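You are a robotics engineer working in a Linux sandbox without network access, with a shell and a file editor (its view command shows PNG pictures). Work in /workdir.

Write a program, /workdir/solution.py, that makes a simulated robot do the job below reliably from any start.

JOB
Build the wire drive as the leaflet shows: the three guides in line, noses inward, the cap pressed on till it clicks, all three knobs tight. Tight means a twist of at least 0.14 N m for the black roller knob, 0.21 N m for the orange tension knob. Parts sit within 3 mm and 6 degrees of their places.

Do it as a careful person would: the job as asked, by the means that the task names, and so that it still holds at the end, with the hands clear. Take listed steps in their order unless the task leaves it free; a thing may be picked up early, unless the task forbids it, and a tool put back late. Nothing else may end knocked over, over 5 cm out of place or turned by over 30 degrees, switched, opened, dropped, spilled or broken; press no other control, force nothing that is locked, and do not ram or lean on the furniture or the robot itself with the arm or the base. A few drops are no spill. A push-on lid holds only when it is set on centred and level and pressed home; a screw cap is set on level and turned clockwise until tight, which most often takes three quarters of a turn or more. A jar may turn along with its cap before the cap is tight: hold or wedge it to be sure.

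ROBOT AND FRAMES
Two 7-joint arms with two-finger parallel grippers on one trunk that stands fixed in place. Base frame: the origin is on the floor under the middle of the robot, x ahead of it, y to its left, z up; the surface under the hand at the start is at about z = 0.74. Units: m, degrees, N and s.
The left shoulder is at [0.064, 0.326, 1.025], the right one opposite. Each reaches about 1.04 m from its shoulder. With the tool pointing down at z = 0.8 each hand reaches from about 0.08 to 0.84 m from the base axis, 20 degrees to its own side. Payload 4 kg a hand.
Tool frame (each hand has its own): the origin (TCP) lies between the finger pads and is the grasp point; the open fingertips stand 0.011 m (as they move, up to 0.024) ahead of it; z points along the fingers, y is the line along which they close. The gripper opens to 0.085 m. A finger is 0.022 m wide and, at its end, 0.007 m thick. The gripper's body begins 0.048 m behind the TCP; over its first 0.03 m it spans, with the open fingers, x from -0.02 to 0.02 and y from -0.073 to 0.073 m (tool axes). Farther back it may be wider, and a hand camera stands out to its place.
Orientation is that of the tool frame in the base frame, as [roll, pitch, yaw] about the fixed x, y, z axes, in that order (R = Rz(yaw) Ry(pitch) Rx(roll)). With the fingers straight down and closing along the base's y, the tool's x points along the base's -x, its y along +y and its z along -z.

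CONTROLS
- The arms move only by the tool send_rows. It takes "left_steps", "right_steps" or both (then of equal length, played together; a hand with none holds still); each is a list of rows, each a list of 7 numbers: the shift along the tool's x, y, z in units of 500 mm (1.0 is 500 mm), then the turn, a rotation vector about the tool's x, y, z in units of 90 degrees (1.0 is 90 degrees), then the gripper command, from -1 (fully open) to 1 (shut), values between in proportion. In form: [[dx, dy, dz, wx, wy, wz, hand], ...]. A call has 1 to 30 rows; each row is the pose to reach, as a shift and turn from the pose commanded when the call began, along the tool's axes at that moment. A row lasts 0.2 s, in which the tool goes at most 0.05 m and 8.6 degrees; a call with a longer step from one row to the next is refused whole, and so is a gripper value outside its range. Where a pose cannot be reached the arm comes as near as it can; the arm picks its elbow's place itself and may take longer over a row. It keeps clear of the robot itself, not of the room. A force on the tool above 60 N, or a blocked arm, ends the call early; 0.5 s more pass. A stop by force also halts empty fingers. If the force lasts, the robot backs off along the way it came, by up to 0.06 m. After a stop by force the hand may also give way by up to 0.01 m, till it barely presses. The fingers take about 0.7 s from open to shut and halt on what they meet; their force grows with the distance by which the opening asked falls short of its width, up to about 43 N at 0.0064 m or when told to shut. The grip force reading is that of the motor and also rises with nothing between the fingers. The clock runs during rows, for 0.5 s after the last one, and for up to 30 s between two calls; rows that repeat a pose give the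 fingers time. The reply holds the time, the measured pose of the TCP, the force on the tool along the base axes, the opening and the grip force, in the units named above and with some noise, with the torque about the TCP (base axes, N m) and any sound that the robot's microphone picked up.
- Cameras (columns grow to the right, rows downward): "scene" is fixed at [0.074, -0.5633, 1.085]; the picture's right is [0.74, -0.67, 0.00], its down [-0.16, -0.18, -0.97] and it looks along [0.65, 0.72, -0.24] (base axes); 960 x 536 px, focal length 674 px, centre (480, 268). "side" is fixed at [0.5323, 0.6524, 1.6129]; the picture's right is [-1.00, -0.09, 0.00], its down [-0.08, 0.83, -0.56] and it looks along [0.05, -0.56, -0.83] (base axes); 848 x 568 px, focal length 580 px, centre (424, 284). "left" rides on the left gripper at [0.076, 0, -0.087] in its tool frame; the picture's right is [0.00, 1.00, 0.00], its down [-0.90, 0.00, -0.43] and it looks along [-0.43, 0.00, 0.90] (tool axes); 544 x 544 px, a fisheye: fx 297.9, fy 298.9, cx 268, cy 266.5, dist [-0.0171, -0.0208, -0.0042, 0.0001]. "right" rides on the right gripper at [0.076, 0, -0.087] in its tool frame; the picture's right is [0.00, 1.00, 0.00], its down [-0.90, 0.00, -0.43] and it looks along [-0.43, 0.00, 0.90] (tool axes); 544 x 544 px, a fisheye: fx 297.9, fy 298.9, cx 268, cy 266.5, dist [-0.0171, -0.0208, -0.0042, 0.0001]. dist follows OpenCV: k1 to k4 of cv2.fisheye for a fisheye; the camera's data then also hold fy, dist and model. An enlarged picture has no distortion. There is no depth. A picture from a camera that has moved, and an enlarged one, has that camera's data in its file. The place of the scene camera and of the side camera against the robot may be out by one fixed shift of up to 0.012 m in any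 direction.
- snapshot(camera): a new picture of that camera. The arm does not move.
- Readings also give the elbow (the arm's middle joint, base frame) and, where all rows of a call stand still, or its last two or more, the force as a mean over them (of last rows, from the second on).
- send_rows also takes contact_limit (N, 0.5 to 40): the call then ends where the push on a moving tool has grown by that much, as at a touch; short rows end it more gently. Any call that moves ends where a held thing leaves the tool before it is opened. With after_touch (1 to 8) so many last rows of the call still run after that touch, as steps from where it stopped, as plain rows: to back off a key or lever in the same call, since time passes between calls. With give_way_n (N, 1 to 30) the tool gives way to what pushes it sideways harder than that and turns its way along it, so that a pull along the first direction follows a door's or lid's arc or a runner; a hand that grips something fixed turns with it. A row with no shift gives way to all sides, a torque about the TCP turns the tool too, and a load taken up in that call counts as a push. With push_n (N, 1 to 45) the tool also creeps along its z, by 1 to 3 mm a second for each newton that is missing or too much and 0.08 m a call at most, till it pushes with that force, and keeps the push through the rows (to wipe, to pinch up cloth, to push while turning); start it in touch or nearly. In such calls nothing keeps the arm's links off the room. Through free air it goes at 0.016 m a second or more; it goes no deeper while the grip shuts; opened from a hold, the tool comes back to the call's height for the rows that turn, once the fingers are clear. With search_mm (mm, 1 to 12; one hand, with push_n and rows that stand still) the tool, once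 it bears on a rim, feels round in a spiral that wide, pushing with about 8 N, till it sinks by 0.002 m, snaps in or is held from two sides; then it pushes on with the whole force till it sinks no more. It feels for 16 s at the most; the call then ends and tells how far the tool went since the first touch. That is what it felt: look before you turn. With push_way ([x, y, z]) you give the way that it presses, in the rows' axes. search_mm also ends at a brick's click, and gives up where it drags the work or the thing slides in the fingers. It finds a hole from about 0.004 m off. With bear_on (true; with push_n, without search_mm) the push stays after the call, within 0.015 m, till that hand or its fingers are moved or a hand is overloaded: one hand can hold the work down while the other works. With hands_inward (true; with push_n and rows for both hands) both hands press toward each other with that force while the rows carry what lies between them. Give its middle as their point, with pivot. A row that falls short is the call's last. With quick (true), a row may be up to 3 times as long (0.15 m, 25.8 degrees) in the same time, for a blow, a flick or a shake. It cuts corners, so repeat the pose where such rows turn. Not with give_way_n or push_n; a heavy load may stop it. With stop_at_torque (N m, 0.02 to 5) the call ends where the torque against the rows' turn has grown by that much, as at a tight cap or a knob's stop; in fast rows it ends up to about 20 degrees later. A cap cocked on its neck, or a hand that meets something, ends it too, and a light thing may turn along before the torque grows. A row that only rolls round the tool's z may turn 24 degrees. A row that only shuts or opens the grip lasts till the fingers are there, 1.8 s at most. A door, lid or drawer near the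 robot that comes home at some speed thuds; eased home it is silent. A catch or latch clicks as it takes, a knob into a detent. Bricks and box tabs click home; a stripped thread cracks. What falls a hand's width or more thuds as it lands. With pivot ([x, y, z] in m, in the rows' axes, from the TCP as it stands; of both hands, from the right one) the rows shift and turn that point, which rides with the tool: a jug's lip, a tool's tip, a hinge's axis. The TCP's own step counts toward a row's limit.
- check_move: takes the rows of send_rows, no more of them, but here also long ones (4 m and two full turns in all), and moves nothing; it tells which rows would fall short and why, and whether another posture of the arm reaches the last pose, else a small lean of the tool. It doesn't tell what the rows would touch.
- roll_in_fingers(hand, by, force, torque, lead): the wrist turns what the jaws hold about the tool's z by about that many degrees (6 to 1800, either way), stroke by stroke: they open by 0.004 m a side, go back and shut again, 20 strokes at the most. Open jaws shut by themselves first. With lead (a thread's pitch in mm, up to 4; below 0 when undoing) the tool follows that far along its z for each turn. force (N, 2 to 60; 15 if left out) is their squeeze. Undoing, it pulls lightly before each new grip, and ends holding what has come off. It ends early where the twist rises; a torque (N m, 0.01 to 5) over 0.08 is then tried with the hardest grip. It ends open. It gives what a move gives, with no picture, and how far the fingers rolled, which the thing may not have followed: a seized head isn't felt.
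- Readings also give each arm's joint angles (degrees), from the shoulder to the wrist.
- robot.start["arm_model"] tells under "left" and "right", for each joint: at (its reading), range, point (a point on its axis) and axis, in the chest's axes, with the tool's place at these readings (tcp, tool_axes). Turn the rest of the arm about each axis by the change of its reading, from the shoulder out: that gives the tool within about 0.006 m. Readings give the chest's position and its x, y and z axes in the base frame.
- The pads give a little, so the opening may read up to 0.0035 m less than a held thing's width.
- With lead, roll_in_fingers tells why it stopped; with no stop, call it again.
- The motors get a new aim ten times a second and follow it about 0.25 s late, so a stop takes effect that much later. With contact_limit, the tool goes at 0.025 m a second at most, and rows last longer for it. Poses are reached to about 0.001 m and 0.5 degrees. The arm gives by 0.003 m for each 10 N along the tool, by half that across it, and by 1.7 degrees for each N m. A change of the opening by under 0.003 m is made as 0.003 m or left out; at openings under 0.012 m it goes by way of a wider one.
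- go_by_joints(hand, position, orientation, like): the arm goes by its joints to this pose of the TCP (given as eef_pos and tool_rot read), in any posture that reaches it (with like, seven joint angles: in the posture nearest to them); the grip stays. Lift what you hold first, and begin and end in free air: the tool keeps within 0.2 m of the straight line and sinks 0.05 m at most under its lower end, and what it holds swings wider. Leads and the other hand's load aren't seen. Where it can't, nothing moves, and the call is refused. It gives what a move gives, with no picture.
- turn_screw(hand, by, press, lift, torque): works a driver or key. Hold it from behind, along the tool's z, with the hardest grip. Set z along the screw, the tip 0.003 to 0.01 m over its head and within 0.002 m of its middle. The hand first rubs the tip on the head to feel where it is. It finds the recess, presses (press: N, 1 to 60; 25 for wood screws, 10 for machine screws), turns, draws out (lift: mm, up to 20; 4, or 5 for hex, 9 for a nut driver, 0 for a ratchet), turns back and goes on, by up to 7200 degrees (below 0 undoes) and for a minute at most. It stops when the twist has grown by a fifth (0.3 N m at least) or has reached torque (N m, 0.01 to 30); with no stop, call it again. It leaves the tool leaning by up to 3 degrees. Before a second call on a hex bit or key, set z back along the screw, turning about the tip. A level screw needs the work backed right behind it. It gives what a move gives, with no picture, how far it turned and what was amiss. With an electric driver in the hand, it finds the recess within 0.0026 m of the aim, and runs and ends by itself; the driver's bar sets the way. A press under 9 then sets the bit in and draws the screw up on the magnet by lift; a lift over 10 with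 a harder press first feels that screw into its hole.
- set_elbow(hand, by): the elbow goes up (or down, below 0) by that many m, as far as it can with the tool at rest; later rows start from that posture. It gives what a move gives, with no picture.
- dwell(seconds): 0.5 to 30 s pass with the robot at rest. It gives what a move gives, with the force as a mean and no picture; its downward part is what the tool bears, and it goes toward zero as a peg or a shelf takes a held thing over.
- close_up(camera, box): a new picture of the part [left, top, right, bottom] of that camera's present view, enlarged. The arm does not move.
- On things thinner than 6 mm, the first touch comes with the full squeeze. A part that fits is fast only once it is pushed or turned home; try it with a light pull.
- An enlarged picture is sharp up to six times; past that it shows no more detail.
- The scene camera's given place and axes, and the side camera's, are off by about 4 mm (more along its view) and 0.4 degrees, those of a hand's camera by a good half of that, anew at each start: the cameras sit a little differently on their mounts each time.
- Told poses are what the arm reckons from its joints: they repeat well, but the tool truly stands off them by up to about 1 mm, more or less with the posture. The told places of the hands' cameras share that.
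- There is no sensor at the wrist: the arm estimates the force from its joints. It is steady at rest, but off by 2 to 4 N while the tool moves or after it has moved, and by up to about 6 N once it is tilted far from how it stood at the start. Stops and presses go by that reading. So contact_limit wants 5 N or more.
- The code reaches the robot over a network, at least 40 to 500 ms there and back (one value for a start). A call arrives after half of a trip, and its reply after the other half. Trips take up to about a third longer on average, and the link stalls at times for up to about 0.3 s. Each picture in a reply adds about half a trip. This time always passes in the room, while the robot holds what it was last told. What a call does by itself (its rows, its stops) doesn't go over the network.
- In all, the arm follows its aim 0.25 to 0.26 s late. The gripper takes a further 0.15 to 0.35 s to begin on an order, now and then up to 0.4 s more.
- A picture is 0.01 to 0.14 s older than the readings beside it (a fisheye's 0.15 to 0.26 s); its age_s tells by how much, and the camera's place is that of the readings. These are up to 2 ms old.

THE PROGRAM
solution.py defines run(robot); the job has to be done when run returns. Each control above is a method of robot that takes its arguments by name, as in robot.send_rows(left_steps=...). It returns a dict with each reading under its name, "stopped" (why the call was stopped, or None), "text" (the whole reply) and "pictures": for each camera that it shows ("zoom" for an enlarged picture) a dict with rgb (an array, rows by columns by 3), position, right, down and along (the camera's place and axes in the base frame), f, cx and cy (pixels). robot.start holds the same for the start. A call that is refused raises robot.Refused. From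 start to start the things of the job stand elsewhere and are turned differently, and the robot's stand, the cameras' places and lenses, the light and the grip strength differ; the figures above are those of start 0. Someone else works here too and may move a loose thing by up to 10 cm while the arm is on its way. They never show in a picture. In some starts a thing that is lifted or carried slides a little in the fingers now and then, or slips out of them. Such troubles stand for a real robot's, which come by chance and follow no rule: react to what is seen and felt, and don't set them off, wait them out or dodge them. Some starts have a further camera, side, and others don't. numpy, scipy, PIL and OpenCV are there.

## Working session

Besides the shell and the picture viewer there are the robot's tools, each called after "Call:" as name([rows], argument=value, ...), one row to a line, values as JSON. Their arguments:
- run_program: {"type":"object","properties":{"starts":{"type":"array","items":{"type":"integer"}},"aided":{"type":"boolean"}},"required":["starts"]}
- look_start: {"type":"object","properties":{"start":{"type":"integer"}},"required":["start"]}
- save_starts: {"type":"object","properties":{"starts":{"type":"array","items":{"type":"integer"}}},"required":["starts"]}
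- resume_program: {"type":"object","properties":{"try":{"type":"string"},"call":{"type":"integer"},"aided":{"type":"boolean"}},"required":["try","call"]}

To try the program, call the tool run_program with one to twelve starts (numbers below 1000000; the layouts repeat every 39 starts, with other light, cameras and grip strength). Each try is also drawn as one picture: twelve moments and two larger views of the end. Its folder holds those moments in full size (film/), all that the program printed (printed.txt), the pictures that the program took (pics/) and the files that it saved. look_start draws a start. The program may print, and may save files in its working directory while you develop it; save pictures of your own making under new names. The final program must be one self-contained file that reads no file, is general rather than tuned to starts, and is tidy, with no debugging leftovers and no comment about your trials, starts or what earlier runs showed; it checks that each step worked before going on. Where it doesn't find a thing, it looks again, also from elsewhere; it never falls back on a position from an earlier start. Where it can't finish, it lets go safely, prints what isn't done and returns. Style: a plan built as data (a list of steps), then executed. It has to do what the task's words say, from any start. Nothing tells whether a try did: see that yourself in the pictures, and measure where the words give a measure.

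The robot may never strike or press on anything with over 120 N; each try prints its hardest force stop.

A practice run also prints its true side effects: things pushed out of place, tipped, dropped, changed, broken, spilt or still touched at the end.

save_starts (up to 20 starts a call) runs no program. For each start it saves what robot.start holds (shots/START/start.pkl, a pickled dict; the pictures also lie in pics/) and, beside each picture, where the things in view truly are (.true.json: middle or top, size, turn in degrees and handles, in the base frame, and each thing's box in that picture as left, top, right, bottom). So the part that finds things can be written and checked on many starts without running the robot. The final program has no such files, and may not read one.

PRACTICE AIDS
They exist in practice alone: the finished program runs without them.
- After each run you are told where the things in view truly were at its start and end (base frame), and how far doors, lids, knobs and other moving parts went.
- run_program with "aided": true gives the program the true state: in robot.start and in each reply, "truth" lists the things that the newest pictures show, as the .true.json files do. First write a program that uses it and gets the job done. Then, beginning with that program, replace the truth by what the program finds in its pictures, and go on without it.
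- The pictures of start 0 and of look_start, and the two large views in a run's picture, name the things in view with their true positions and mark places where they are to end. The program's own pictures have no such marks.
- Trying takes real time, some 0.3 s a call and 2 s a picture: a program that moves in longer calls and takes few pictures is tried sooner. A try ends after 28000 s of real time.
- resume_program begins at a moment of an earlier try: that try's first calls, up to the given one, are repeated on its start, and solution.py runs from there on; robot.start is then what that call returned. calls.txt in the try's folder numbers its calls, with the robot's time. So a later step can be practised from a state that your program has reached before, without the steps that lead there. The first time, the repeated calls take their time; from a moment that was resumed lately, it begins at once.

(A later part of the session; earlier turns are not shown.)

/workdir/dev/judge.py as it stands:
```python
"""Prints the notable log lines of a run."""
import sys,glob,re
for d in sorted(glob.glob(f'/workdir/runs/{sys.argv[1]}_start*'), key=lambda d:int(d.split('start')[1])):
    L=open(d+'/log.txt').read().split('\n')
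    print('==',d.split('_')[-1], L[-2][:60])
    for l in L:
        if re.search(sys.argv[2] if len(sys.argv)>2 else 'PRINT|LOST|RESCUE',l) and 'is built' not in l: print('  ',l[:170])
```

Call:
run_program(starts=[196,198,199,202,205,209,211,214], aided=true)

```text
start 196: the program ran to its end; ended at 1975 s after 667 calls; force stops 0; side effects: none; picture: runs/029_start196/film.png
truly, at the start (base frame, m): wire drive base middle [0.59, 0.067, 0.798], turned -9.0 degrees; brass pinion middle [0.434, -0.009, 0.745], turned -13.0 degrees; white centre guide middle [0.51, 0.21, 0.755], turned -89.0 degrees; black drive gear middle [0.458, 0.211, 0.751], turned 54.0 degrees; grooved feed roller middle [0.659, 0.434, 0.746], turned 111.0 degrees; geared pressure roller middle [0.627, -0.06, 0.751], turned 49.0 degrees; black drive gear middle [0.8, 0.476, 0.751], turned -143.0 degrees; grooved feed roller middle [0.482, 0.408, 0.746], turned 145.0 degrees; geared pressure roller middle [0.648, -0.2, 0.751], turned -164.0 degrees; blue inlet guide middle [0.484, -0.089, 0.756], turned 118.0 degrees; brass outlet guide middle [0.533, -0.077, 0.756], turned 122.0 degrees; red pressure bridge middle [0.553, -0.183, 0.75], turned -126.0 degrees; yellow shaft cap middle [0.621, 0.569, 0.748], turned 2.0 degrees; black roller knob middle [0.607, 0.256, 0.751], turned -173.0 degrees; black roller knob middle [0.571, 0.185, 0.751], turned -81.0 degrees; orange tension knob middle [0.424, -0.115, 0.757], turned 6.0 degrees
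truly, at the end (base frame, m): wire drive base middle [0.59, 0.067, 0.798], turned -9.0 degrees; brass pinion middle [0.434, -0.009, 0.745], turned -13.0 degrees; white centre guide middle [0.51, 0.21, 0.755], turned -89.0 degrees; black drive gear middle [0.458, 0.211, 0.751], turned 54.0 degrees; grooved feed roller middle [0.659, 0.434, 0.746], turned 111.0 degrees; geared pressure roller middle [0.627, -0.06, 0.751], turned 49.0 degrees; black drive gear middle [0.8, 0.476, 0.751], turned -143.0 degrees; grooved feed roller middle [0.469, -0.301, 0.746], turned -60.0 degrees; geared pressure roller middle [0.648, -0.2, 0.751], turned -164.0 degrees; blue inlet guide middle [0.447, -0.112, 0.756], turned -15.0 degrees; brass outlet guide middle [0.546, -0.105, 0.756], turned 30.0 degrees; red pressure bridge middle [0.483, 0.285, 0.75], turned -125.0 degrees; yellow shaft cap middle [0.621, 0.569, 0.748], turned 2.0 degrees; black roller knob middle [0.607, 0.256, 0.751], turned -173.0 degrees; black roller knob middle [0.571, 0.185, 0.751], turned -81.0 degrees; orange tension knob middle [0.44, -0.191, 0.757], turned -88.0 degrees
[385] gather: the fingers did not close on it as they should
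real 3151 cpu 804 MB 200

start 198: the program crashed; ended at 1930 s after 804 calls; force stops 0; side effects: none; picture: runs/029_start198/film.png
truly, at the start (base frame, m): wire drive base middle [0.526, 0.08, 0.798], turned -28.0 degrees; brass pinion middle [0.712, 0.167, 0.745], turned 113.0 degrees; white centre guide middle [0.708, 0.311, 0.755], turned -71.0 degrees; black drive gear middle [0.529, 0.552, 0.751], turned 27.0 degrees; grooved feed roller middle [0.626, 0.308, 0.746], turned -117.0 degrees; geared pressure roller middle [0.687, -0.011, 0.751], turned -48.0 degrees; black drive gear middle [0.561, 0.237, 0.751], turned 93.0 degrees; grooved feed roller middle [0.692, 0.433, 0.746], turned -12.0 degrees; geared pressure roller middle [0.522, -0.337, 0.751], turned 176.0 degrees; blue inlet guide middle [0.363, -0.203, 0.756], turned 98.0 degrees; brass outlet guide middle [0.544, -0.199, 0.756], turned -123.0 degrees; red pressure bridge middle [0.494, -0.115, 0.75], turned -166.0 degrees; yellow shaft cap middle [0.719, 0.101, 0.748], turned 173.0 degrees; black roller knob middle [0.478, 0.428, 0.751], turned 21.0 degrees; black roller knob middle [0.42, 0.268, 0.751], turned 28.0 degrees; orange tension knob middle [0.401, -0.075, 0.757], turned 67.0 degrees
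truly, at the end (base frame, m): wire drive base middle [0.526, 0.08, 0.798], turned -28.0 degrees; brass pinion middle [0.712, 0.167, 0.745], turned 113.0 degrees; white centre guide middle [0.708, 0.311, 0.755], turned -71.0 degrees; black drive gear middle [0.529, 0.552, 0.751], turned 27.0 degrees; grooved feed roller middle [0.389, -0.03, 0.746], turned -45.0 degrees; geared pressure roller middle [0.687, -0.011, 0.751], turned -48.0 degrees; black drive gear middle [0.561, 0.237, 0.751], turned 93.0 degrees; grooved feed roller middle [0.692, 0.433, 0.746], turned -12.0 degrees; geared pressure roller middle [0.522, -0.337, 0.751], turned 176.0 degrees; blue inlet guide middle [0.363, -0.203, 0.756], turned 98.0 degrees; brass outlet guide middle [0.544, -0.199, 0.756], turned -123.0 degrees; red pressure bridge middle [0.479, -0.119, 0.767], turned 30.0 degrees; yellow shaft cap middle [0.719, 0.101, 0.748], turned 173.0 degrees; black roller knob middle [0.478, 0.428, 0.751], turned 21.0 degrees; black roller knob middle [0.42, 0.268, 0.751], turned 28.0 degrees; orange tension knob middle [0.451, -0.209, 0.757], turned 94.0 degrees
[371] gather: the fingers did not close on it as they should
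[423] gather: the fingers did not close on it as they should
[473] gather: the fingers did not close on it as they should
[523] gather: the fingers did not close on it as they should
real 3190 cpu 835 MB 226
Traceback (most recent call last):
  File "solution.py", line 1982, in run
    _run(_Spy(robot))
    ~~~~^^^^^^^^^^^^^
  File "solution.py", line 2035, in _run
    how(job, kind, tilt)
    ~~~^^^^^^^^^^^^^^^^^
  File "solution.py", line 2017, in _tumble
    job.take(part, route)
    ~~~~~~~~^^^^^^^^^^^^^
  File "solution.py", line 1888, in g
    if before: before(self, *a, **k)
               ~~~~~~^^^^^^^^^^^^^^^
  File "solution.py", line 1904, in <lambda>
    lambda self, p, rt: log('TAKE', p.kind.name, p.pose[:2, 3], float(rt.cost), rt.arm.side, rt.hold.tilt, rt.hold.grip, 'rolls', float(rt.arm.wrist_roll(rt.take)), float(rt.arm.wrist_roll(rt.put))))
                                                                                ^^^^^^^^^^^
AttributeError: 'NoneType' object has no attribute 'side'

start 199: the program crashed; ended at 1991 s after 779 calls; force stops 0; side effects: none; picture: runs/029_start199/film.png
truly, at the start (base frame, m): wire drive base middle [0.648, -0.066, 0.798], turned -177.0 degrees; brass pinion middle [0.428, -0.045, 0.745], turned 59.0 degrees; white centre guide middle [0.418, 0.22, 0.755], turned -138.0 degrees; black drive gear middle [0.696, 0.218, 0.751], turned -144.0 degrees; grooved feed roller middle [0.518, 0.26, 0.746], turned -75.0 degrees; geared pressure roller middle [0.419, -0.314, 0.751], turned -141.0 degrees; black drive gear middle [0.549, 0.378, 0.751], turned 28.0 degrees; grooved feed roller middle [0.613, 0.166, 0.746], turned -85.0 degrees; geared pressure roller middle [0.505, -0.119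, 0.751], turned 93.0 degrees; blue inlet guide middle [0.655, -0.284, 0.756], turned 28.0 degrees; brass outlet guide middle [0.53, -0.214, 0.756], turned 33.0 degrees; red pressure bridge middle [0.526, -0.356, 0.75], turned 64.0 degrees; yellow shaft cap middle [0.385, 0.367, 0.748], turned -152.0 degrees; black roller knob middle [0.447, 0.289, 0.751], turned -147.0 degrees; black roller knob middle [0.71, 0.353, 0.751], turned 101.0 degrees; orange tension knob middle [0.588, -0.203, 0.757], turned 92.0 degrees
truly, at the end (base frame, m): wire drive base middle [0.648, -0.066, 0.798], turned -177.0 degrees; brass pinion middle [0.428, -0.045, 0.745], turned 59.0 degrees; white centre guide middle [0.418, 0.22, 0.755], turned -138.0 degrees; black drive gear middle [0.696, 0.218, 0.751], turned -144.0 degrees; grooved feed roller middle [0.535, 0.293, 0.746], turned -77.0 degrees; geared pressure roller middle [0.419, -0.314, 0.751], turned -141.0 degrees; black drive gear middle [0.549, 0.378, 0.751], turned 28.0 degrees; grooved feed roller middle [0.613, 0.166, 0.746], turned -85.0 degrees; geared pressure roller middle [0.505, -0.119, 0.751], turned 93.0 degrees; blue inlet guide middle [0.655, -0.284, 0.756], turned 28.0 degrees; brass outlet guide middle [0.53, -0.214, 0.756], turned 33.0 degrees; red pressure bridge middle [0.505, 0.164, 0.767], turned -15.0 degrees; yellow shaft cap middle [0.385, 0.367, 0.748], turned -152.0 degrees; black roller knob middle [0.447, 0.289, 0.751], turned -147.0 degrees; black roller knob middle [0.71, 0.353, 0.751], turned 101.0 degrees; orange tension knob middle [0.441, 0.071, 0.757], turned -87.0 degrees
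[336] gather: the fingers did not close on it as they should
[378] gather: the fingers did not close on it as they should
[417] gather: the left hand does not get to its pose
[467] gather: the fingers did not close on it as they should
real 3292 cpu 875 MB 226
Traceback (most recent call last):
  File "solution.py", line 1982, in run
    _run(_Spy(robot))
    ~~~~^^^^^^^^^^^^^
  File "solution.py", line 2035, in _run
    how(job, kind, tilt)
    ~~~^^^^^^^^^^^^^^^^^
  File "solution.py", line 2017, in _tumble
    job.take(part, route)
    ~~~~~~~~^^^^^^^^^^^^^
  File "solution.py", line 1888, in g
    if before: before(self, *a, **k)
               ~~~~~~^^^^^^^^^^^^^^^
  File "solution.py", line 1904, in <lambda>
    lambda self, p, rt: log('TAKE', p.kind.name, p.pose[:2, 3], float(rt.cost), rt.arm.side, rt.hold.tilt, rt.hold.grip, 'rolls', float(rt.arm.wrist_roll(rt.take)), float(rt.arm.wrist_roll(rt.put))))
                                                                                ^^^^^^^^^^^
AttributeError: 'NoneType' object has no attribute 'side'

start 202: the program ran to its end; ended at 2648 s after 1124 calls; force stops 0; side effects: none; picture: runs/029_start202/film.png
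truly, at the start (base frame, m): wire drive base middle [0.453, -0.026, 0.798], turned -128.0 degrees; brass pinion middle [0.343, 0.426, 0.745], turned -109.0 degrees; white centre guide middle [0.374, 0.235, 0.755], turned 34.0 degrees; black drive gear middle [0.434, 0.151, 0.751], turned 98.0 degrees; grooved feed roller middle [0.657, 0.143, 0.746], turned 115.0 degrees; geared pressure roller middle [0.395, -0.402, 0.751], turned -78.0 degrees; black drive gear middle [0.419, 0.323, 0.751], turned -8.0 degrees; grooved feed roller middle [0.665, 0.033, 0.746], turned 84.0 degrees; geared pressure roller middle [0.651, -0.038, 0.751], turned -22.0 degrees; blue inlet guide middle [0.31, -0.248, 0.756], turned -178.0 degrees; brass outlet guide middle [0.424, -0.31, 0.756], turned -117.0 degrees; red pressure bridge middle [0.527, -0.375, 0.75], turned 146.0 degrees; yellow shaft cap middle [0.701, 0.24, 0.748], turned 160.0 degrees; black roller knob middle [0.536, 0.339, 0.751], turned 29.0 degrees; black roller knob middle [0.601, 0.33, 0.751], turned -158.0 degrees; orange tension knob middle [0.639, -0.245, 0.757], turned -110.0 degrees
truly, at the end (base frame, m): wire drive base middle [0.453, -0.026, 0.798], turned -128.0 degrees; brass pinion middle [0.343, 0.426, 0.745], turned -109.0 degrees; white centre guide middle [0.374, 0.235, 0.755], turned 34.0 degrees; black drive gear middle [0.434, 0.151, 0.751], turned 98.0 degrees; grooved feed roller middle [0.65, 0.12, 0.746], turned 115.0 degrees; geared pressure roller middle [0.395, -0.402, 0.751], turned -78.0 degrees; black drive gear middle [0.419, 0.323, 0.751], turned -8.0 degrees; grooved feed roller middle [0.665, 0.033, 0.746], turned 84.0 degrees; geared pressure roller middle [0.399, -0.22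, 0.751], turned 11.0 degrees; blue inlet guide middle [0.31, -0.248, 0.756], turned -178.0 degrees; brass outlet guide middle [0.424, -0.31, 0.756], turned -117.0 degrees; red pressure bridge middle [0.56, -0.117, 0.767], turned -37.0 degrees; yellow shaft cap middle [0.701, 0.24, 0.748], turned 160.0 degrees; black roller knob middle [0.536, 0.339, 0.751], turned 29.0 degrees; black roller knob middle [0.601, 0.33, 0.751], turned -158.0 degrees; orange tension knob middle [0.34, 0.131, 0.757], turned -162.0 degrees
[416] gather: the fingers did not close on it as they should
[473] gather: the fingers did not close on it as they should
[633] gather: the fingers did not close on it as they should
solution.py:1053: RuntimeWarning: Mean of empty slice.
  return self.bare[norm(GRID - point[:2]) < radius].mean() > 0.93
  ret = ret.dtype.type(ret / rcount)
[1002] gather: the left hand does not get to its pose
real 3825 cpu 1184 MB 226

start 205: the program crashed; ended at 2372 s after 982 calls; force stops 2, the hardest at 65 N; side effects: none; picture: runs/029_start205/film.png
truly, at the start (base frame, m): wire drive base middle [0.55, 0.089, 0.798], turned 171.0 degrees; brass pinion middle [0.766, 0.174, 0.745], turned -79.0 degrees; white centre guide middle [0.614, 0.472, 0.755], turned -31.0 degrees; black drive gear middle [0.529, 0.341, 0.751], turned -22.0 degrees; grooved feed roller middle [0.54, 0.478, 0.746], turned 158.0 degrees; geared pressure roller middle [0.728, -0.158, 0.751], turned -136.0 degrees; black drive gear middle [0.642, 0.396, 0.751], turned 90.0 degrees; grooved feed roller middle [0.488, 0.233, 0.746], turned -64.0 degrees; geared pressure roller middle [0.755, -0.311, 0.751], turned 92.0 degrees; blue inlet guide middle [0.528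, -0.047, 0.756], turned 94.0 degrees; brass outlet guide middle [0.534, -0.119, 0.756], turned 134.0 degrees; red pressure bridge middle [0.558, -0.26, 0.75], turned 31.0 degrees; yellow shaft cap middle [0.609, 0.233, 0.748], turned -145.0 degrees; black roller knob middle [0.684, 0.476, 0.751], turned 128.0 degrees; black roller knob middle [0.726, 0.342, 0.751], turned -53.0 degrees; orange tension knob middle [0.601, -0.074, 0.757], turned -114.0 degrees
truly, at the end (base frame, m): wire drive base middle [0.551, 0.091, 0.798], turned 169.0 degrees; brass pinion middle [0.766, 0.174, 0.745], turned -79.0 degrees; white centre guide middle [0.614, 0.472, 0.755], turned -31.0 degrees; black drive gear middle [0.529, 0.341, 0.751], turned -22.0 degrees; grooved feed roller middle [0.54, 0.478, 0.746], turned 158.0 degrees; geared pressure roller middle [0.728, -0.158, 0.751], turned -136.0 degrees; black drive gear middle [0.642, 0.396, 0.751], turned 90.0 degrees; grooved feed roller middle [0.449, -0.1, 0.746], turned -75.0 degrees; geared pressure roller middle [0.755, -0.311, 0.751], turned 92.0 degrees; blue inlet guide middle [0.528, -0.047, 0.756], turned 94.0 degrees; brass outlet guide middle [0.534, -0.119, 0.756], turned 134.0 degrees; red pressure bridge middle [0.624, -0.084, 0.767], turned 31.0 degrees; yellow shaft cap middle [0.609, 0.233, 0.748], turned -145.0 degrees; black roller knob middle [0.684, 0.476, 0.751], turned 128.0 degrees; black roller knob middle [0.726, 0.342, 0.751], turned -53.0 degrees; orange tension knob middle [0.461, -0.199, 0.757], turned 107.0 degrees
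[311] gather: the left hand was stopped in row 1 (left hand): the force on the tool passed its limit at 60 N (the readings are from after the stop); the commanded pose is now the measured one
[352] gather: the left hand was stopped in row 1 (left hand): the force on the tool passed its limit at 65 N (the readings are from after the stop); the commanded pose is now the measured one
[525] gather: the fingers did not close on it as they should
[594] gather: the fingers did not close on it as they should
[669] gather: the fingers did not close on it as they should
real 3699 cpu 1129 MB 232
Traceback (most recent call last):
  File "solution.py", line 1982, in run
    _run(_Spy(robot))
    ~~~~^^^^^^^^^^^^^
  File "solution.py", line 2035, in _run
    how(job, kind, tilt)
    ~~~^^^^^^^^^^^^^^^^^
  File "solution.py", line 2017, in _tumble
    job.take(part, route)
    ~~~~~~~~^^^^^^^^^^^^^
  File "solution.py", line 1888, in g
    if before: before(self, *a, **k)
               ~~~~~~^^^^^^^^^^^^^^^
  File "solution.py", line 1904, in <lambda>
    lambda self, p, rt: log('TAKE', p.kind.name, p.pose[:2, 3], float(rt.cost), rt.arm.side, rt.hold.tilt, rt.hold.grip, 'rolls', float(rt.arm.wrist_roll(rt.take)), float(rt.arm.wrist_roll(rt.put))))
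                                                                                ^^^^^^^^^^^
AttributeError: 'NoneType' object has no attribute 'side'

start 209: the program ran to its end; ended at 2200 s after 784 calls; force stops 0; side effects: none; picture: runs/029_start209/film.png
truly, at the start (base frame, m): wire drive base middle [0.572, 0.1, 0.798], turned -90.0 degrees; brass pinion middle [0.35, 0.115, 0.745], turned 69.0 degrees; white centre guide middle [0.663, 0.43, 0.755], turned -29.0 degrees; black drive gear middle [0.459, 0.192, 0.751], turned -34.0 degrees; grooved feed roller middle [0.491, 0.316, 0.746], turned -32.0 degrees; geared pressure roller middle [0.546, -0.069, 0.751], turned -170.0 degrees; black drive gear middle [0.424, 0.534, 0.751], turned 16.0 degrees; grooved feed roller middle [0.727, 0.034, 0.746], turned 149.0 degrees; geared pressure roller middle [0.435, 0.001, 0.751], turned -70.0 degrees; blue inlet guide middle [0.473, -0.175, 0.756], turned 139.0 degrees; brass outlet guide middle [0.454, -0.345, 0.756], turned -122.0 degrees; red pressure bridge middle [0.674, -0.056, 0.75], turned -98.0 degrees; yellow shaft cap middle [0.437, 0.123, 0.748], turned 84.0 degrees; black roller knob middle [0.461, 0.381, 0.751], turned -81.0 degrees; black roller knob middle [0.699, 0.14, 0.751], turned 73.0 degrees; orange tension knob middle [0.598, -0.23, 0.757], turned 124.0 degrees
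truly, at the end (base frame, m): 
[177] gather: the fingers did not close on it as they should
[398] gather: the right hand does not get to its pose
real 3295 cpu 875 MB 213

start 211: the program ran to its end; ended at 1515 s after 571 calls; force stops 0; side effects: none; picture: runs/029_start211/film.png
truly, at the start (base frame, m): wire drive base middle [0.551, 0.126, 0.798], turned 120.0 degrees; brass pinion middle [0.446, 0.585, 0.745], turned 100.0 degrees; white centre guide middle [0.422, 0.367, 0.755], turned -10.0 degrees; black drive gear middle [0.433, 0.449, 0.751], turned -152.0 degrees; grooved feed roller middle [0.77, 0.253, 0.746], turned -152.0 degrees; geared pressure roller middle [0.379, -0.074, 0.751], turned 166.0 degrees; black drive gear middle [0.528, 0.408, 0.751], turned -43.0 degrees; grooved feed roller middle [0.694, 0.559, 0.746], turned -142.0 degrees; geared pressure roller middle [0.571, -0.259, 0.751], turned 121.0 degrees; blue inlet guide middle [0.506, -0.059, 0.756], turned -45.0 degrees; brass outlet guide middle [0.383, 0.158, 0.756], turned 28.0 degrees; red pressure bridge middle [0.441, -0.323, 0.75], turned 95.0 degrees; yellow shaft cap middle [0.414, 0.01, 0.748], turned -47.0 degrees; black roller knob middle [0.611, 0.348, 0.751], turned 20.0 degrees; black roller knob middle [0.483, 0.327, 0.751], turned 177.0 degrees; orange tension knob middle [0.37, -0.183, 0.757], turned -18.0 degrees
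truly, at the end (base frame, m): wire drive base middle [0.551, 0.126, 0.798], turned 120.0 degrees; brass pinion middle [0.425, -0.289, 0.745], turned -1.0 degrees; white centre guide middle [0.422, 0.367, 0.755], turned -10.0 degrees; black drive gear middle [0.433, 0.449, 0.751], turned -152.0 degrees; grooved feed roller middle [0.62, -0.08, 0.746], turned 165.0 degrees; geared pressure roller middle [0.379, -0.074, 0.751], turned 166.0 degrees; black drive gear middle [0.528, 0.408, 0.751], turned -43.0 degrees; grooved feed roller middle [0.694, 0.559, 0.746], turned -142.0 degrees; geared pressure roller middle [0.571, -0.259, 0.751], turned 121.0 degrees; blue inlet guide middle [0.402, 0.252, 0.756], turned -75.0 degrees; brass outlet guide middle [0.383, 0.158, 0.756], turned 28.0 degrees; red pressure bridge middle [0.502, -0.153, 0.75], turned 115.0 degrees; yellow shaft cap middle [0.414, 0.01, 0.748], turned -47.0 degrees; black roller knob middle [0.611, 0.348, 0.751], turned 20.0 degrees; black roller knob middle [0.483, 0.327, 0.751], turned 177.0 degrees; orange tension knob middle [0.44, -0.18, 0.757], turned -177.0 degrees
[387] gather: the right hand does not get to its pose
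real 2206 cpu 522 MB 205

start 214: the program ran to its end; ended at 1685 s after 657 calls; force stops 0; side effects: none; picture: runs/029_start214/film.png
truly, at the start (base frame, m): wire drive base middle [0.624, 0.187, 0.798], turned -9.0 degrees; brass pinion middle [0.599, 0.341, 0.745], turned -89.0 degrees; white centre guide middle [0.785, 0.238, 0.755], turned 56.0 degrees; black drive gear middle [0.474, 0.268, 0.751], turned 121.0 degrees; grooved feed roller middle [0.715, 0.567, 0.746], turned -57.0 degrees; geared pressure roller middle [0.412, -0.111, 0.751], turned 96.0 degrees; black drive gear middle [0.539, 0.381, 0.751], turned -24.0 degrees; grooved feed roller middle [0.674, 0.36, 0.746], turned -116.0 degrees; geared pressure roller middle [0.607, 0.056, 0.751], turned -52.0 degrees; blue inlet guide middle [0.595, -0.296, 0.756], turned -124.0 degrees; brass outlet guide middle [0.729, -0.183, 0.756], turned -132.0 degrees; red pressure bridge middle [0.537, -0.066, 0.75], turned 56.0 degrees; yellow shaft cap middle [0.472, 0.068, 0.748], turned -173.0 degrees; black roller knob middle [0.509, 0.454, 0.751], turned -7.0 degrees; black roller knob middle [0.65, 0.542, 0.751], turned 83.0 degrees; orange tension knob middle [0.497, -0.366, 0.757], turned -119.0 degrees
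truly, at the end (base frame, m): wire drive base middle [0.624, 0.187, 0.798], turned -9.0 degrees; brass pinion middle [0.599, 0.341, 0.745], turned -89.0 degrees; white centre guide middle [0.785, 0.238, 0.755], turned 56.0 degrees; black drive gear middle [0.614, -0.198, 0.751], turned 86.0 degrees; grooved feed roller middle [0.715, 0.567, 0.746], turned -57.0 degrees; geared pressure roller middle [0.412, -0.111, 0.751], turned 96.0 degrees; black drive gear middle [0.539, 0.381, 0.751], turned -24.0 degrees; grooved feed roller middle [0.46, -0.01, 0.746], turned 0.0 degrees; geared pressure roller middle [0.607, 0.056, 0.751], turned -52.0 degrees; blue inlet guide middle [0.595, -0.296, 0.756], turned -124.0 degrees; brass outlet guide middle [0.527, -0.107, 0.756], turned -120.0 degrees; red pressure bridge middle [0.742, -0.03, 0.75], turned -138.0 degrees; yellow shaft cap middle [0.472, 0.068, 0.748], turned -173.0 degrees; black roller knob middle [0.509, 0.454, 0.751], turned -7.0 degrees; black roller knob middle [0.65, 0.542, 0.751], turned 83.0 degrees; orange tension knob middle [0.49, -0.202, 0.757], turned 107.0 degrees
[177] gather: the fingers did not close on it as they should
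[423] gather: the fingers did not close on it as they should
real 2733 cpu 694 MB 207
```

```bash
cd /workdir && ls && cat build.sh && wc -l src/*.py && python3 dev/judge.py 029 'TEST|PRINT|HUNTED|RESCUE' | head -150
```

```text
__pycache__
build.sh
dev
g1.pkl
g1b.pkl
pics
runs
shots
solution.py
src
src_v1
src_v2
src_v3
src_v4
src_v5
src_v6
src_v7
start0
truth0.pkl
#!/bin/bash
cd /workdir; cat src/*.py "$@" > solution.py; python3 -m py_compile solution.py
   91 src/a_head.py
  144 src/b_shape.py
  183 src/c_parts.py
  205 src/d_view.py
  113 src/d_wstray.py
  243 src/e_arm.py
  102 src/f_bench.py
   64 src/g_plan.py
  686 src/h_job.py
 1831 total
== start196 [667 1974s] TEST ok brass outlet guide 257 s
   [96 216s] TEST _topple orange tension knob 180
   [96 216s] RESCUE orange tension knob 8 5.01 right Grip(heading=18, width=28.5, low=18, high=34, x=0.0, y=0.0, axial=False) 45 slants 45.0 45.0 [  9.57  60.09   0.    78.7
   [130 332s] HUNTED orange tension knob 89.82 [ 438.64 -170.44  753.44] TRUE [(130, [438, -170, 754], 90)]
   [130 332s] RESCUE orange tension knob 8 8.81 right Grip(heading=0, width=28.5, low=16, high=28, x=0.0, y=0.0, axial=False) 135 slants 45.26 45.0 [  50.75   55.1     0.   
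   [169 449s] HUNTED orange tension knob 178.6 [ 440.92 -199.93  757.32] TRUE [(169, [441, -200, 757], 180)]
   [169 449s] RESCUE orange tension knob 8 25.48 right Grip(heading=18, width=28.5, low=16, high=28, x=0.0, y=0.0, axial=False) -135 slants 46.26 45.0 [ -9.28  56.4    0.   
   [203 575s] HUNTED orange tension knob 88.56 [ 436.82 -169.74  753.47] TRUE [(203, [437, -169, 754], 90)]
   [203 575s] RESCUE orange tension knob 8 9.46 right Grip(heading=18, width=28.5, low=16, high=28, x=0.0, y=0.0, axial=False) 60 slants 31.92 60.0 [ 40.64  51.     0.    92
   [244 694s] HUNTED orange tension knob 0.0 [ 440.74 -190.83  757.  ] TRUE [(244, [440, -191, 757], 0)]
   [244 694s] TEST ok orange tension knob 296 s
   [244 694s] TEST _topple grooved feed roller 90
   [244 694s] RESCUE grooved feed roller 8 8.21 right Grip(heading=0, width=38, low=2.5, high=11, x=0.0, y=0.0, axial=False) 45 slants 45.0 45.0 [47.88 76.22  0.   40.1  51.
   [281 804s] HUNTED grooved feed roller 90.15 [ 461.13 -290.69  759.01] TRUE [(281, [461, -290, 758], 90)]
   [281 804s] RESCUE grooved feed roller 8 7.79 right Grip(heading=0, width=38, low=1, high=9.5, x=0.0, y=0.0, axial=False) -135 slants 45.15 45.0 [ 34.74  54.92   0.    97.
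   [322 914s] HUNTED grooved feed roller 0.0 [ 469.67 -300.77  746.  ] TRUE [(322, [469, -301, 746], 0)]
   [322 914s] TEST ok grooved feed roller 158 s
   [322 914s] TEST _topple red pressure bridge 90
   [322 914s] RESCUE red pressure bridge 8 10.49 right Grip(heading=0, width=24, low=0, high=8, x=0, y=28, axial=False) -45 slants 45.0 45.0 [  0.07  75.57   0.    41.73  25
   [375 1095s] HUNTED red pressure bridge 88.33 [ 516.09 -159.59  773.89] TRUE [(375, [520, -170, 767], 90)]
   [375 1095s] RESCUE red pressure bridge 8 inf
   [375 1095s] RESCUE red pressure bridge 3 inf
   [375 1095s] RESCUE red pressure bridge 12 12.14 right Grip(heading=90, width=22, low=0, high=8, x=30, y=0, axial=False) -45 slants 58.84 45.0 [ 46.86  68.22   0.    64.32
   [385 1134s] PRINT gather: the fingers did not close on it as they should
   [406 1183s] HUNTED red pressure bridge 116.42 [ 525.48 -177.4   755.71] TRUE [(406, [527, -180, 764], 117)]
   [406 1183s] RESCUE red pressure bridge 8 15.24 right Grip(heading=0, width=24, low=0, high=8, x=0, y=37, axial=False) 60 slants 56.42 60.0 [ -8.83  68.05   0.    66.49  4
   [442 1307s] HUNTED red pressure bridge 0.0 [ 540.18 -188.97  750.  ] TRUE [(442, [542, -198, 750], 0)]
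   [442 1307s] TEST ok red pressure bridge 337 s
   [442 1307s] TEST _tumble red pressure bridge 45
   [483 1425s] HUNTED red pressure bridge 0.0 [475.88 288.34 750.  ] TRUE [(483, [483, 285, 750], 0)]
   [483 1425s] TEST ok red pressure bridge 40 s
   [483 1425s] TEST _topple blue inlet guide 90
   [483 1425s] RESCUE blue inlet guide 8 11.02 right Grip(heading=90, width=18, low=14, high=32, x=0.0, y=0.0, axial=False) 45 slants 45.0 45.0 [  54.24   58.12    0.     85
   [522 1545s] HUNTED blue inlet guide 90.07 [449.97 -99.59 748.66] TRUE [(522, [449, -99, 756], 90)]
   [522 1545s] RESCUE blue inlet guide 8 9.05 right Grip(heading=90, width=18, low=0, high=18, x=0.0, y=0.0, axial=False) 135 slants 45.07 45.0 [ 10.99  64.52   0.    70.02 
   [559 1665s] HUNTED blue inlet guide 0.67 [ 439.85 -110.35  755.82] TRUE [(559, [447, -112, 756], 0)]
   [559 1665s] TEST ok blue inlet guide 166 s
   [559 1665s] TEST _tumble brass outlet guide 40
   [593 1753s] HUNTED brass outlet guide 90.22 [ 618.7  -126.81  748.93] TRUE [(593, [613, -121, 749], 90)]
   [593 1753s] RESCUE brass outlet guide 8 20.72 right Grip(heading=0, width=32, low=-6, high=6, x=0.0, y=0.0, axial=True) 0 slants 0.93 0.0 [ 20.34  54.83   0.    72.44  -1
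   [628 1853s] HUNTED brass outlet guide 90.59 [ 549.   -139.5   749.02] TRUE [(628, [541, -141, 749], 90)]
   [628 1853s] RESCUE brass outlet guide 8 5.04 right Grip(heading=0, width=14, low=22.5, high=32, x=0.0, y=0.0, axial=False) -45 slants 44.42 45.0 [ -3.98  59.53   0.    82
   [667 1974s] HUNTED brass outlet guide 0.0 [ 539.65 -108.01  756.  ] TRUE [(667, [546, -105, 756], 0)]
   [667 1974s] TEST ok brass outlet guide 257 s
== start198 [804 1930s] TEST _tumble red pressure bridge 45
   [86 159s] TEST _topple orange tension knob 180
   [86 159s] RESCUE orange tension knob 8 8.36 right Grip(heading=18, width=28.5, low=16, high=28, x=0.0, y=0.0, axial=False) 60 slants 60.0 30.0 [  7.12  67.93   0.    79.0
   [126 252s] HUNTED orange tension knob 89.46 [399.67 -40.67 753.46] TRUE [(126, [400, -40, 754], 90)]
   [126 252s] RESCUE orange tension knob 8 8.45 right Grip(heading=0, width=18, low=0, high=13, x=0.0, y=0.0, axial=False) 150 slants 61.26 30.0 [  2.64  62.84   0.    99.42
   [165 348s] HUNTED orange tension knob 178.65 [ 451.59 -210.22  757.31] TRUE [(147, [451, -210, 757], 180)]
   [165 348s] RESCUE orange tension knob 8 28.92 right Grip(heading=18, width=28.5, low=18, high=34, x=0.0, y=0.0, axial=False) -120 slants 59.43 30.0 [ -6.26  71.58   0.   
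   [197 445s] HUNTED orange tension knob 89.99 [398.12 -40.   753.45] TRUE [(197, [398, -40, 754], 90)]
   [197 445s] RESCUE orange tension knob 8 5.01 left Grip(heading=0, width=28.5, low=16, high=28, x=0.0, y=0.0, axial=False) 60 slants 30.12 60.0 [-52.39  67.2    0.    51.4
   [236 553s] HUNTED orange tension knob 0.0 [ 452.13 -209.82  757.  ] TRUE [(236, [451, -209, 757], 0)]
   [236 553s] TEST ok orange tension knob 232 s
   [236 553s] TEST _topple grooved feed roller 90
   [236 553s] RESCUE grooved feed roller 8 8.44 right Grip(heading=0, width=38, low=2.5, high=11, x=0.0, y=0.0, axial=False) 45 slants 45.0 45.0 [36.06 78.48  0.   34.62 49.
   [272 651s] HUNTED grooved feed roller 90.58 [400.64 -39.83 759.05] TRUE [(272, [400, -40, 758], 90)]
   [272 651s] RESCUE grooved feed roller 8 8.36 right Grip(heading=0, width=38, low=2.5, high=11, x=0.0, y=0.0, axial=False) 45 slants 44.42 45.0 [ 10.65  53.21   0.   102.6
   [312 746s] HUNTED grooved feed roller 0.0 [389.23 -30.19 746.  ] TRUE [(312, [389, -30, 746], 0)]
   [312 746s] TEST ok grooved feed roller 124 s
   [312 746s] TEST _topple red pressure bridge 90
   [312 746s] RESCUE red pressure bridge 8 10.4 right Grip(heading=0, width=24, low=0, high=8, x=0, y=28, axial=False) -45 slants 45.0 45.0 [ -2.08  55.46   0.    96.71  53.
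   [361 883s] HUNTED red pressure bridge 89.97 [ 482.51 -117.43  773.76] TRUE [(361, [479, -119, 767], 90)]
   [361 883s] RESCUE red pressure bridge 8 inf
   [361 883s] RESCUE red pressure bridge 3 inf
   [361 883s] RESCUE red pressure bridge 12 9.32 right Grip(heading=90, width=10.5, low=10.5, high=19, x=0.0, y=0.0, axial=False) -45 slants 57.11 45.0 [ 1.53 70.42  0.   62
   [371 912s] PRINT gather: the fingers did not close on it as they should
   [412 1027s] HUNTED red pressure bridge 101.89 [ 483.27 -119.81  772.25] TRUE [(412, [479, -119, 767], 90)]
   [412 1027s] RESCUE red pressure bridge 8 inf
   [412 1027s] RESCUE red pressure bridge 3 inf
   [412 1027s] RESCUE red pressure bridge 12 52.5 right Grip(heading=90, width=22, low=0, high=8, x=-30, y=0, axial=False) 135 slants 50.33 45.0 [ 47.5   65.21   0.    62.41
   [423 1054s] PRINT gather: the fingers did not close on it as they should
   [462 1168s] HUNTED red pressure bridge 89.77 [ 482.09 -117.67  774.02] TRUE [(462, [479, -119, 767], 90)]
   [462 1168s] RESCUE red pressure bridge 8 inf
   [462 1168s] RESCUE red pressure bridge 3 inf
   [462 1168s] RESCUE red pressure bridge 12 13.51 right Grip(heading=90, width=10.5, low=10.5, high=19, x=0.0, y=0.0, axial=False) 45 slants 56.67 45.0 [  1.53  69.95   0. 
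   [473 1194s] PRINT gather: the fingers did not close on it as they should
   [516 1320s] HUNTED red pressure bridge 89.95 [ 483.06 -116.99  773.07] TRUE [(516, [479, -118, 767], 90)]
   [516 1320s] RESCUE red pressure bridge 8 inf
   [516 1320s] RESCUE red pressure bridge 3 inf
   [516 1320s] RESCUE red pressure bridge 12 15.38 right Grip(heading=90, width=22, low=0, high=8, x=-30, y=0, axial=False) -45 slants 57.94 45.0 [ 3.44 70.6   0.   57.02 37
   [523 1341s] PRINT gather: the fingers did not close on it as they should
   [800 1918s] TEST FAILED red pressure bridge the red pressure bridge is not to be seen
   [804 1930s] TEST _tumble red pressure bridge 45
== start199 [779 1991s] TEST _tumble red pressure bridge 45
   [90 180s] TEST _topple orange tension knob 180
   [90 180s] RESCUE orange tension knob 8 3.57 right Grip(heading=0, width=28.5, low=16, high=28, x=0.0, y=0.0, axial=False) 45 slants 45.0 45.0 [ -8.35  64.57   0.    67.68
   [131 294s] HUNTED orange tension knob 90.44 [428.8   69.05 753.58] TRUE [(131, [429, 69, 754], 90)]
   [131 294s] RESCUE orange tension knob 8 7.97 right Grip(heading=0, width=28.5, low=16, high=28, x=0.0, y=0.0, axial=False) -135 slants 44.64 45.0 [ 66.21  70.47   0.    5
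   [172 404s] HUNTED orange tension knob 179.42 [420.48  88.3  757.13] TRUE [(147, [420, 89, 757], 179)]
   [172 404s] RESCUE orange tension knob 8 25.0 left Grip(heading=0, width=28.5, low=16, high=28, x=0.0, y=0.0, axial=False) 135 slants 44.86 45.0 [-10.69  60.1    0.    82.
   [212 520s] HUNTED orange tension knob 89.7 [420.38  69.6  753.45] TRUE [(212, [421, 70, 754], 90)]
   [212 520s] RESCUE orange tension knob 8 5.94 left Grip(heading=0, width=28.5, low=16, high=28, x=0.0, y=0.0, axial=False) 60 slants 29.84 60.0 [-54.8   50.3    0.    94.1
   [246 606s] HUNTED orange tension knob 0.0 [440.7   71.58 757.  ] TRUE [(246, [441, 71, 757], 0)]
   [246 606s] TEST ok orange tension knob 249 s
   [246 606s] TEST _topple grooved feed roller 90
   [246 606s] RESCUE grooved feed roller 8 8.55 left Grip(heading=0, width=38, low=2.5, high=11, x=0.0, y=0.0, axial=False) -45 slants 45.0 45.0 [  9.71  65.24   0.    68.04
   [259 663s] TEST setup the left hand was stopped in row 4 (left hand): the held thing left the tool; the commanded pose is now the measured one
   [275 693s] HUNTED grooved feed roller 0.0 [534.73 293.13 746.  ] TRUE [(275, [535, 293, 746], 0)]
   [275 693s] TEST ok grooved feed roller 26 s
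   [275 693s] TEST _topple red pressure bridge 90
   [275 693s] RESCUE red pressure bridge 8 10.51 left Grip(heading=0, width=24, low=0, high=8, x=0, y=37, axial=False) 30 slants 30.0 60.0 [-63.28  69.8    0.    45.4   26.3
   [327 839s] HUNTED red pressure bridge 89.16 [499.91 175.3  774.46] TRUE [(327, [501, 164, 767], 90)]
   [327 839s] RESCUE red pressure bridge 8 54.12 left Grip(heading=90, width=22, low=0, high=8, x=-30, y=0, axial=False) -135 slants 57.16 45.0 [-56.6   52.29   0.   112.45 
   [336 869s] PRINT gather: the fingers did not close on it as they should
   [366 959s] HUNTED red pressure bridge 90.64 [507.32 161.87 773.06] TRUE [(366, [504, 164, 767], 90)]
   [366 959s] RESCUE red pressure bridge 8 13.19 right Grip(heading=90, width=22, low=0, high=8, x=-30, y=0, axial=False) -45 slants 59.75 45.0 [21.73 66.14  0.   71.27 69.8
   [378 990s] PRINT gather: the fingers did not close on it as they should
   [415 1091s] HUNTED red pressure bridge 88.92 [508.28 174.08 773.71] TRUE [(415, [504, 164, 767], 90)]
   [415 1091s] RESCUE red pressure bridge 8 11.08 left Grip(heading=90, width=10.5, low=10.5, high=19, x=0.0, y=0.0, axial=False) 45 slants 56.5 45.0 [  3.67  72.29   0.    
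   [417 1113s] PRINT gather: the left hand does not get to its pose
   [457 1231s] HUNTED red pressure bridge 89.34 [503.61 175.04 772.96] TRUE [(457, [504, 164, 767], 90)]
   [457 1231s] RESCUE red pressure bridge 8 59.05 left Grip(heading=90, width=22, low=0, high=8, x=-30, y=0, axial=False) 135 slants 59.33 45.0 [ -57.57   53.76    0.    114
   [467 1260s] PRINT gather: the fingers did not close on it as they should
   [773 1974s] TEST FAILED red pressure bridge the red pressure bridge is not to be seen
   [779 1991s] TEST _tumble red pressure bridge 45
== start202 [1124 2648s] TEST ok geared pressure roller 367 s
   [89 164s] TEST _topple orange tension knob 180
   [89 164s] RESCUE orange tension knob 8 3.13 left Grip(heading=0, width=28.5, low=16, high=28, x=0.0, y=0.0, axial=False) 45 slants 45.0 45.0 [-30.27  73.29   0.    45.6  
   [122 245s] HUNTED orange tension knob 89.2 [351.67 111.74 753.46] TRUE [(122, [351, 111, 754], 90)]
   [122 245s] RESCUE orange tension knob 8 14.58 left Grip(heading=0, width=28.5, low=16, high=28, x=0.0, y=0.0, axial=False) -135 slants 45.88 45.0 [-72.34  50.77   0.   11
   [155 332s] HUNTED orange tension knob 178.58 [549.97 170.47 757.33] TRUE [(137, [550, 170, 757], 179)]
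   [155 332s] RESCUE orange tension knob 8 23.04 left Grip(heading=0, width=28.5, low=16, high=28, x=0.0, y=0.0, axial=False) -135 slants 44.16 45.0 [   2.22   66.84    0.  
   [194 445s] HUNTED orange tension knob 88.8 [349.6  110.08 753.47] TRUE [(194, [349, 110, 754], 90)]
   [194 445s] RESCUE orange tension knob 8 13.93 left Grip(heading=0, width=28.5, low=16, high=28, x=0.0, y=0.0, axial=False) 60 slants 28.94 60.0 [-62.04  42.2    0.   118.
   [234 544s] HUNTED orange tension knob 0.0 [340.31 130.9  757.  ] TRUE [(234, [340, 131, 757], 0)]
   [234 544s] TEST ok orange tension knob 243 s
   [234 544s] TEST _topple grooved feed roller 90
   [234 544s] RESCUE grooved feed roller 8 10.61 left Grip(heading=0, width=38, low=2.5, high=11, x=0.0, y=0.0, axial=False) 60 slants 60.0 30.0 [-41.64  80.23   0.    44.34
   [272 644s] HUNTED grooved feed roller 0.0 [650.72 120.8  746.  ] TRUE [(272, [650, 120, 746], 0)]
   [272 644s] TEST ok grooved feed roller 26 s
   [272 644s] TEST _topple red pressure bridge 90
   [272 644s] RESCUE red pressure bridge 8 10.67 right Grip(heading=0, width=24, low=0, high=8, x=0, y=37, axial=False) -45 slants 45.0 45.0 [-37.95  51.12   0.   113.75  72
   [313 745s] HUNTED red pressure bridge 90.25 [550.57 171.51 758.82] TRUE [(313, [550, 171, 767], 90)]
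   [313 745s] RESCUE red pressure bridge 8 9.05 right Grip(heading=0, width=24, low=0, high=8, x=0, y=28, axial=False) -45 slants 45.26 45.0 [ 26.3   71.58   0.    46.95  48
   [352 848s] HUNTED red pressure bridge 0.0 [ 399.09 -219.56  750.  ] TRUE [(352, [408, -220, 750], 0)]
   [352 848s] TEST ok red pressure bridge 145 s
   [352 848s] TEST _tumble red pressure bridge 45
   [403 1001s] HUNTED red pressure bridge 90.11 [ 578.64 -115.48  773.65] TRUE [(403, [573, -126, 767], 90)]
   [403 1001s] RESCUE red pressure bridge 8 inf
   [403 1001s] RESCUE red pressure bridge 3 inf
   [403 1001s] RESCUE red pressure bridge 12 10.41 left Grip(heading=90, width=10.5, low=10.5, high=19, x=0.0, y=0.0, axial=False) 45 slants 57.35 45.0 [-16.31  73.96   0.  
   [416 1039s] PRINT gather: the fingers did not close on it as they should
   [465 1161s] HUNTED red pressure bridge 90.34 [ 577.   -115.13  774.77] TRUE [(465, [573, -126, 767], 90)]
   [465 1161s] RESCUE red pressure bridge 8 inf
   [465 1161s] RESCUE red pressure bridge 3 inf
   [465 1161s] RESCUE red pressure bridge 12 14.1 left Grip(heading=90, width=10.5, low=10.5, high=19, x=0.0, y=0.0, axial=False) 45 slants 56.15 45.0 [-16.73  74.37   0.   
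   [473 1197s] PRINT gather: the fingers did not close on it as they should
   [621 1462s] HUNTED red pressure bridge 90.42 [ 573.96 -111.72  772.79] TRUE [(621, [573, -126, 767], 90)]Traceback (most recent call last):
  File "/workdir/dev/judge.py", line 7, in <module>
    if re.search(sys.argv[2] if len(sys.argv)>2 else 'PRINT|LOST|RESCUE',l) and 'is built' not in l: print('  ',l[:170])
                                                                                                     ~~~~~^^^^^^^^^^^^^^
BrokenPipeError: [Errno 32] Broken pipe
```

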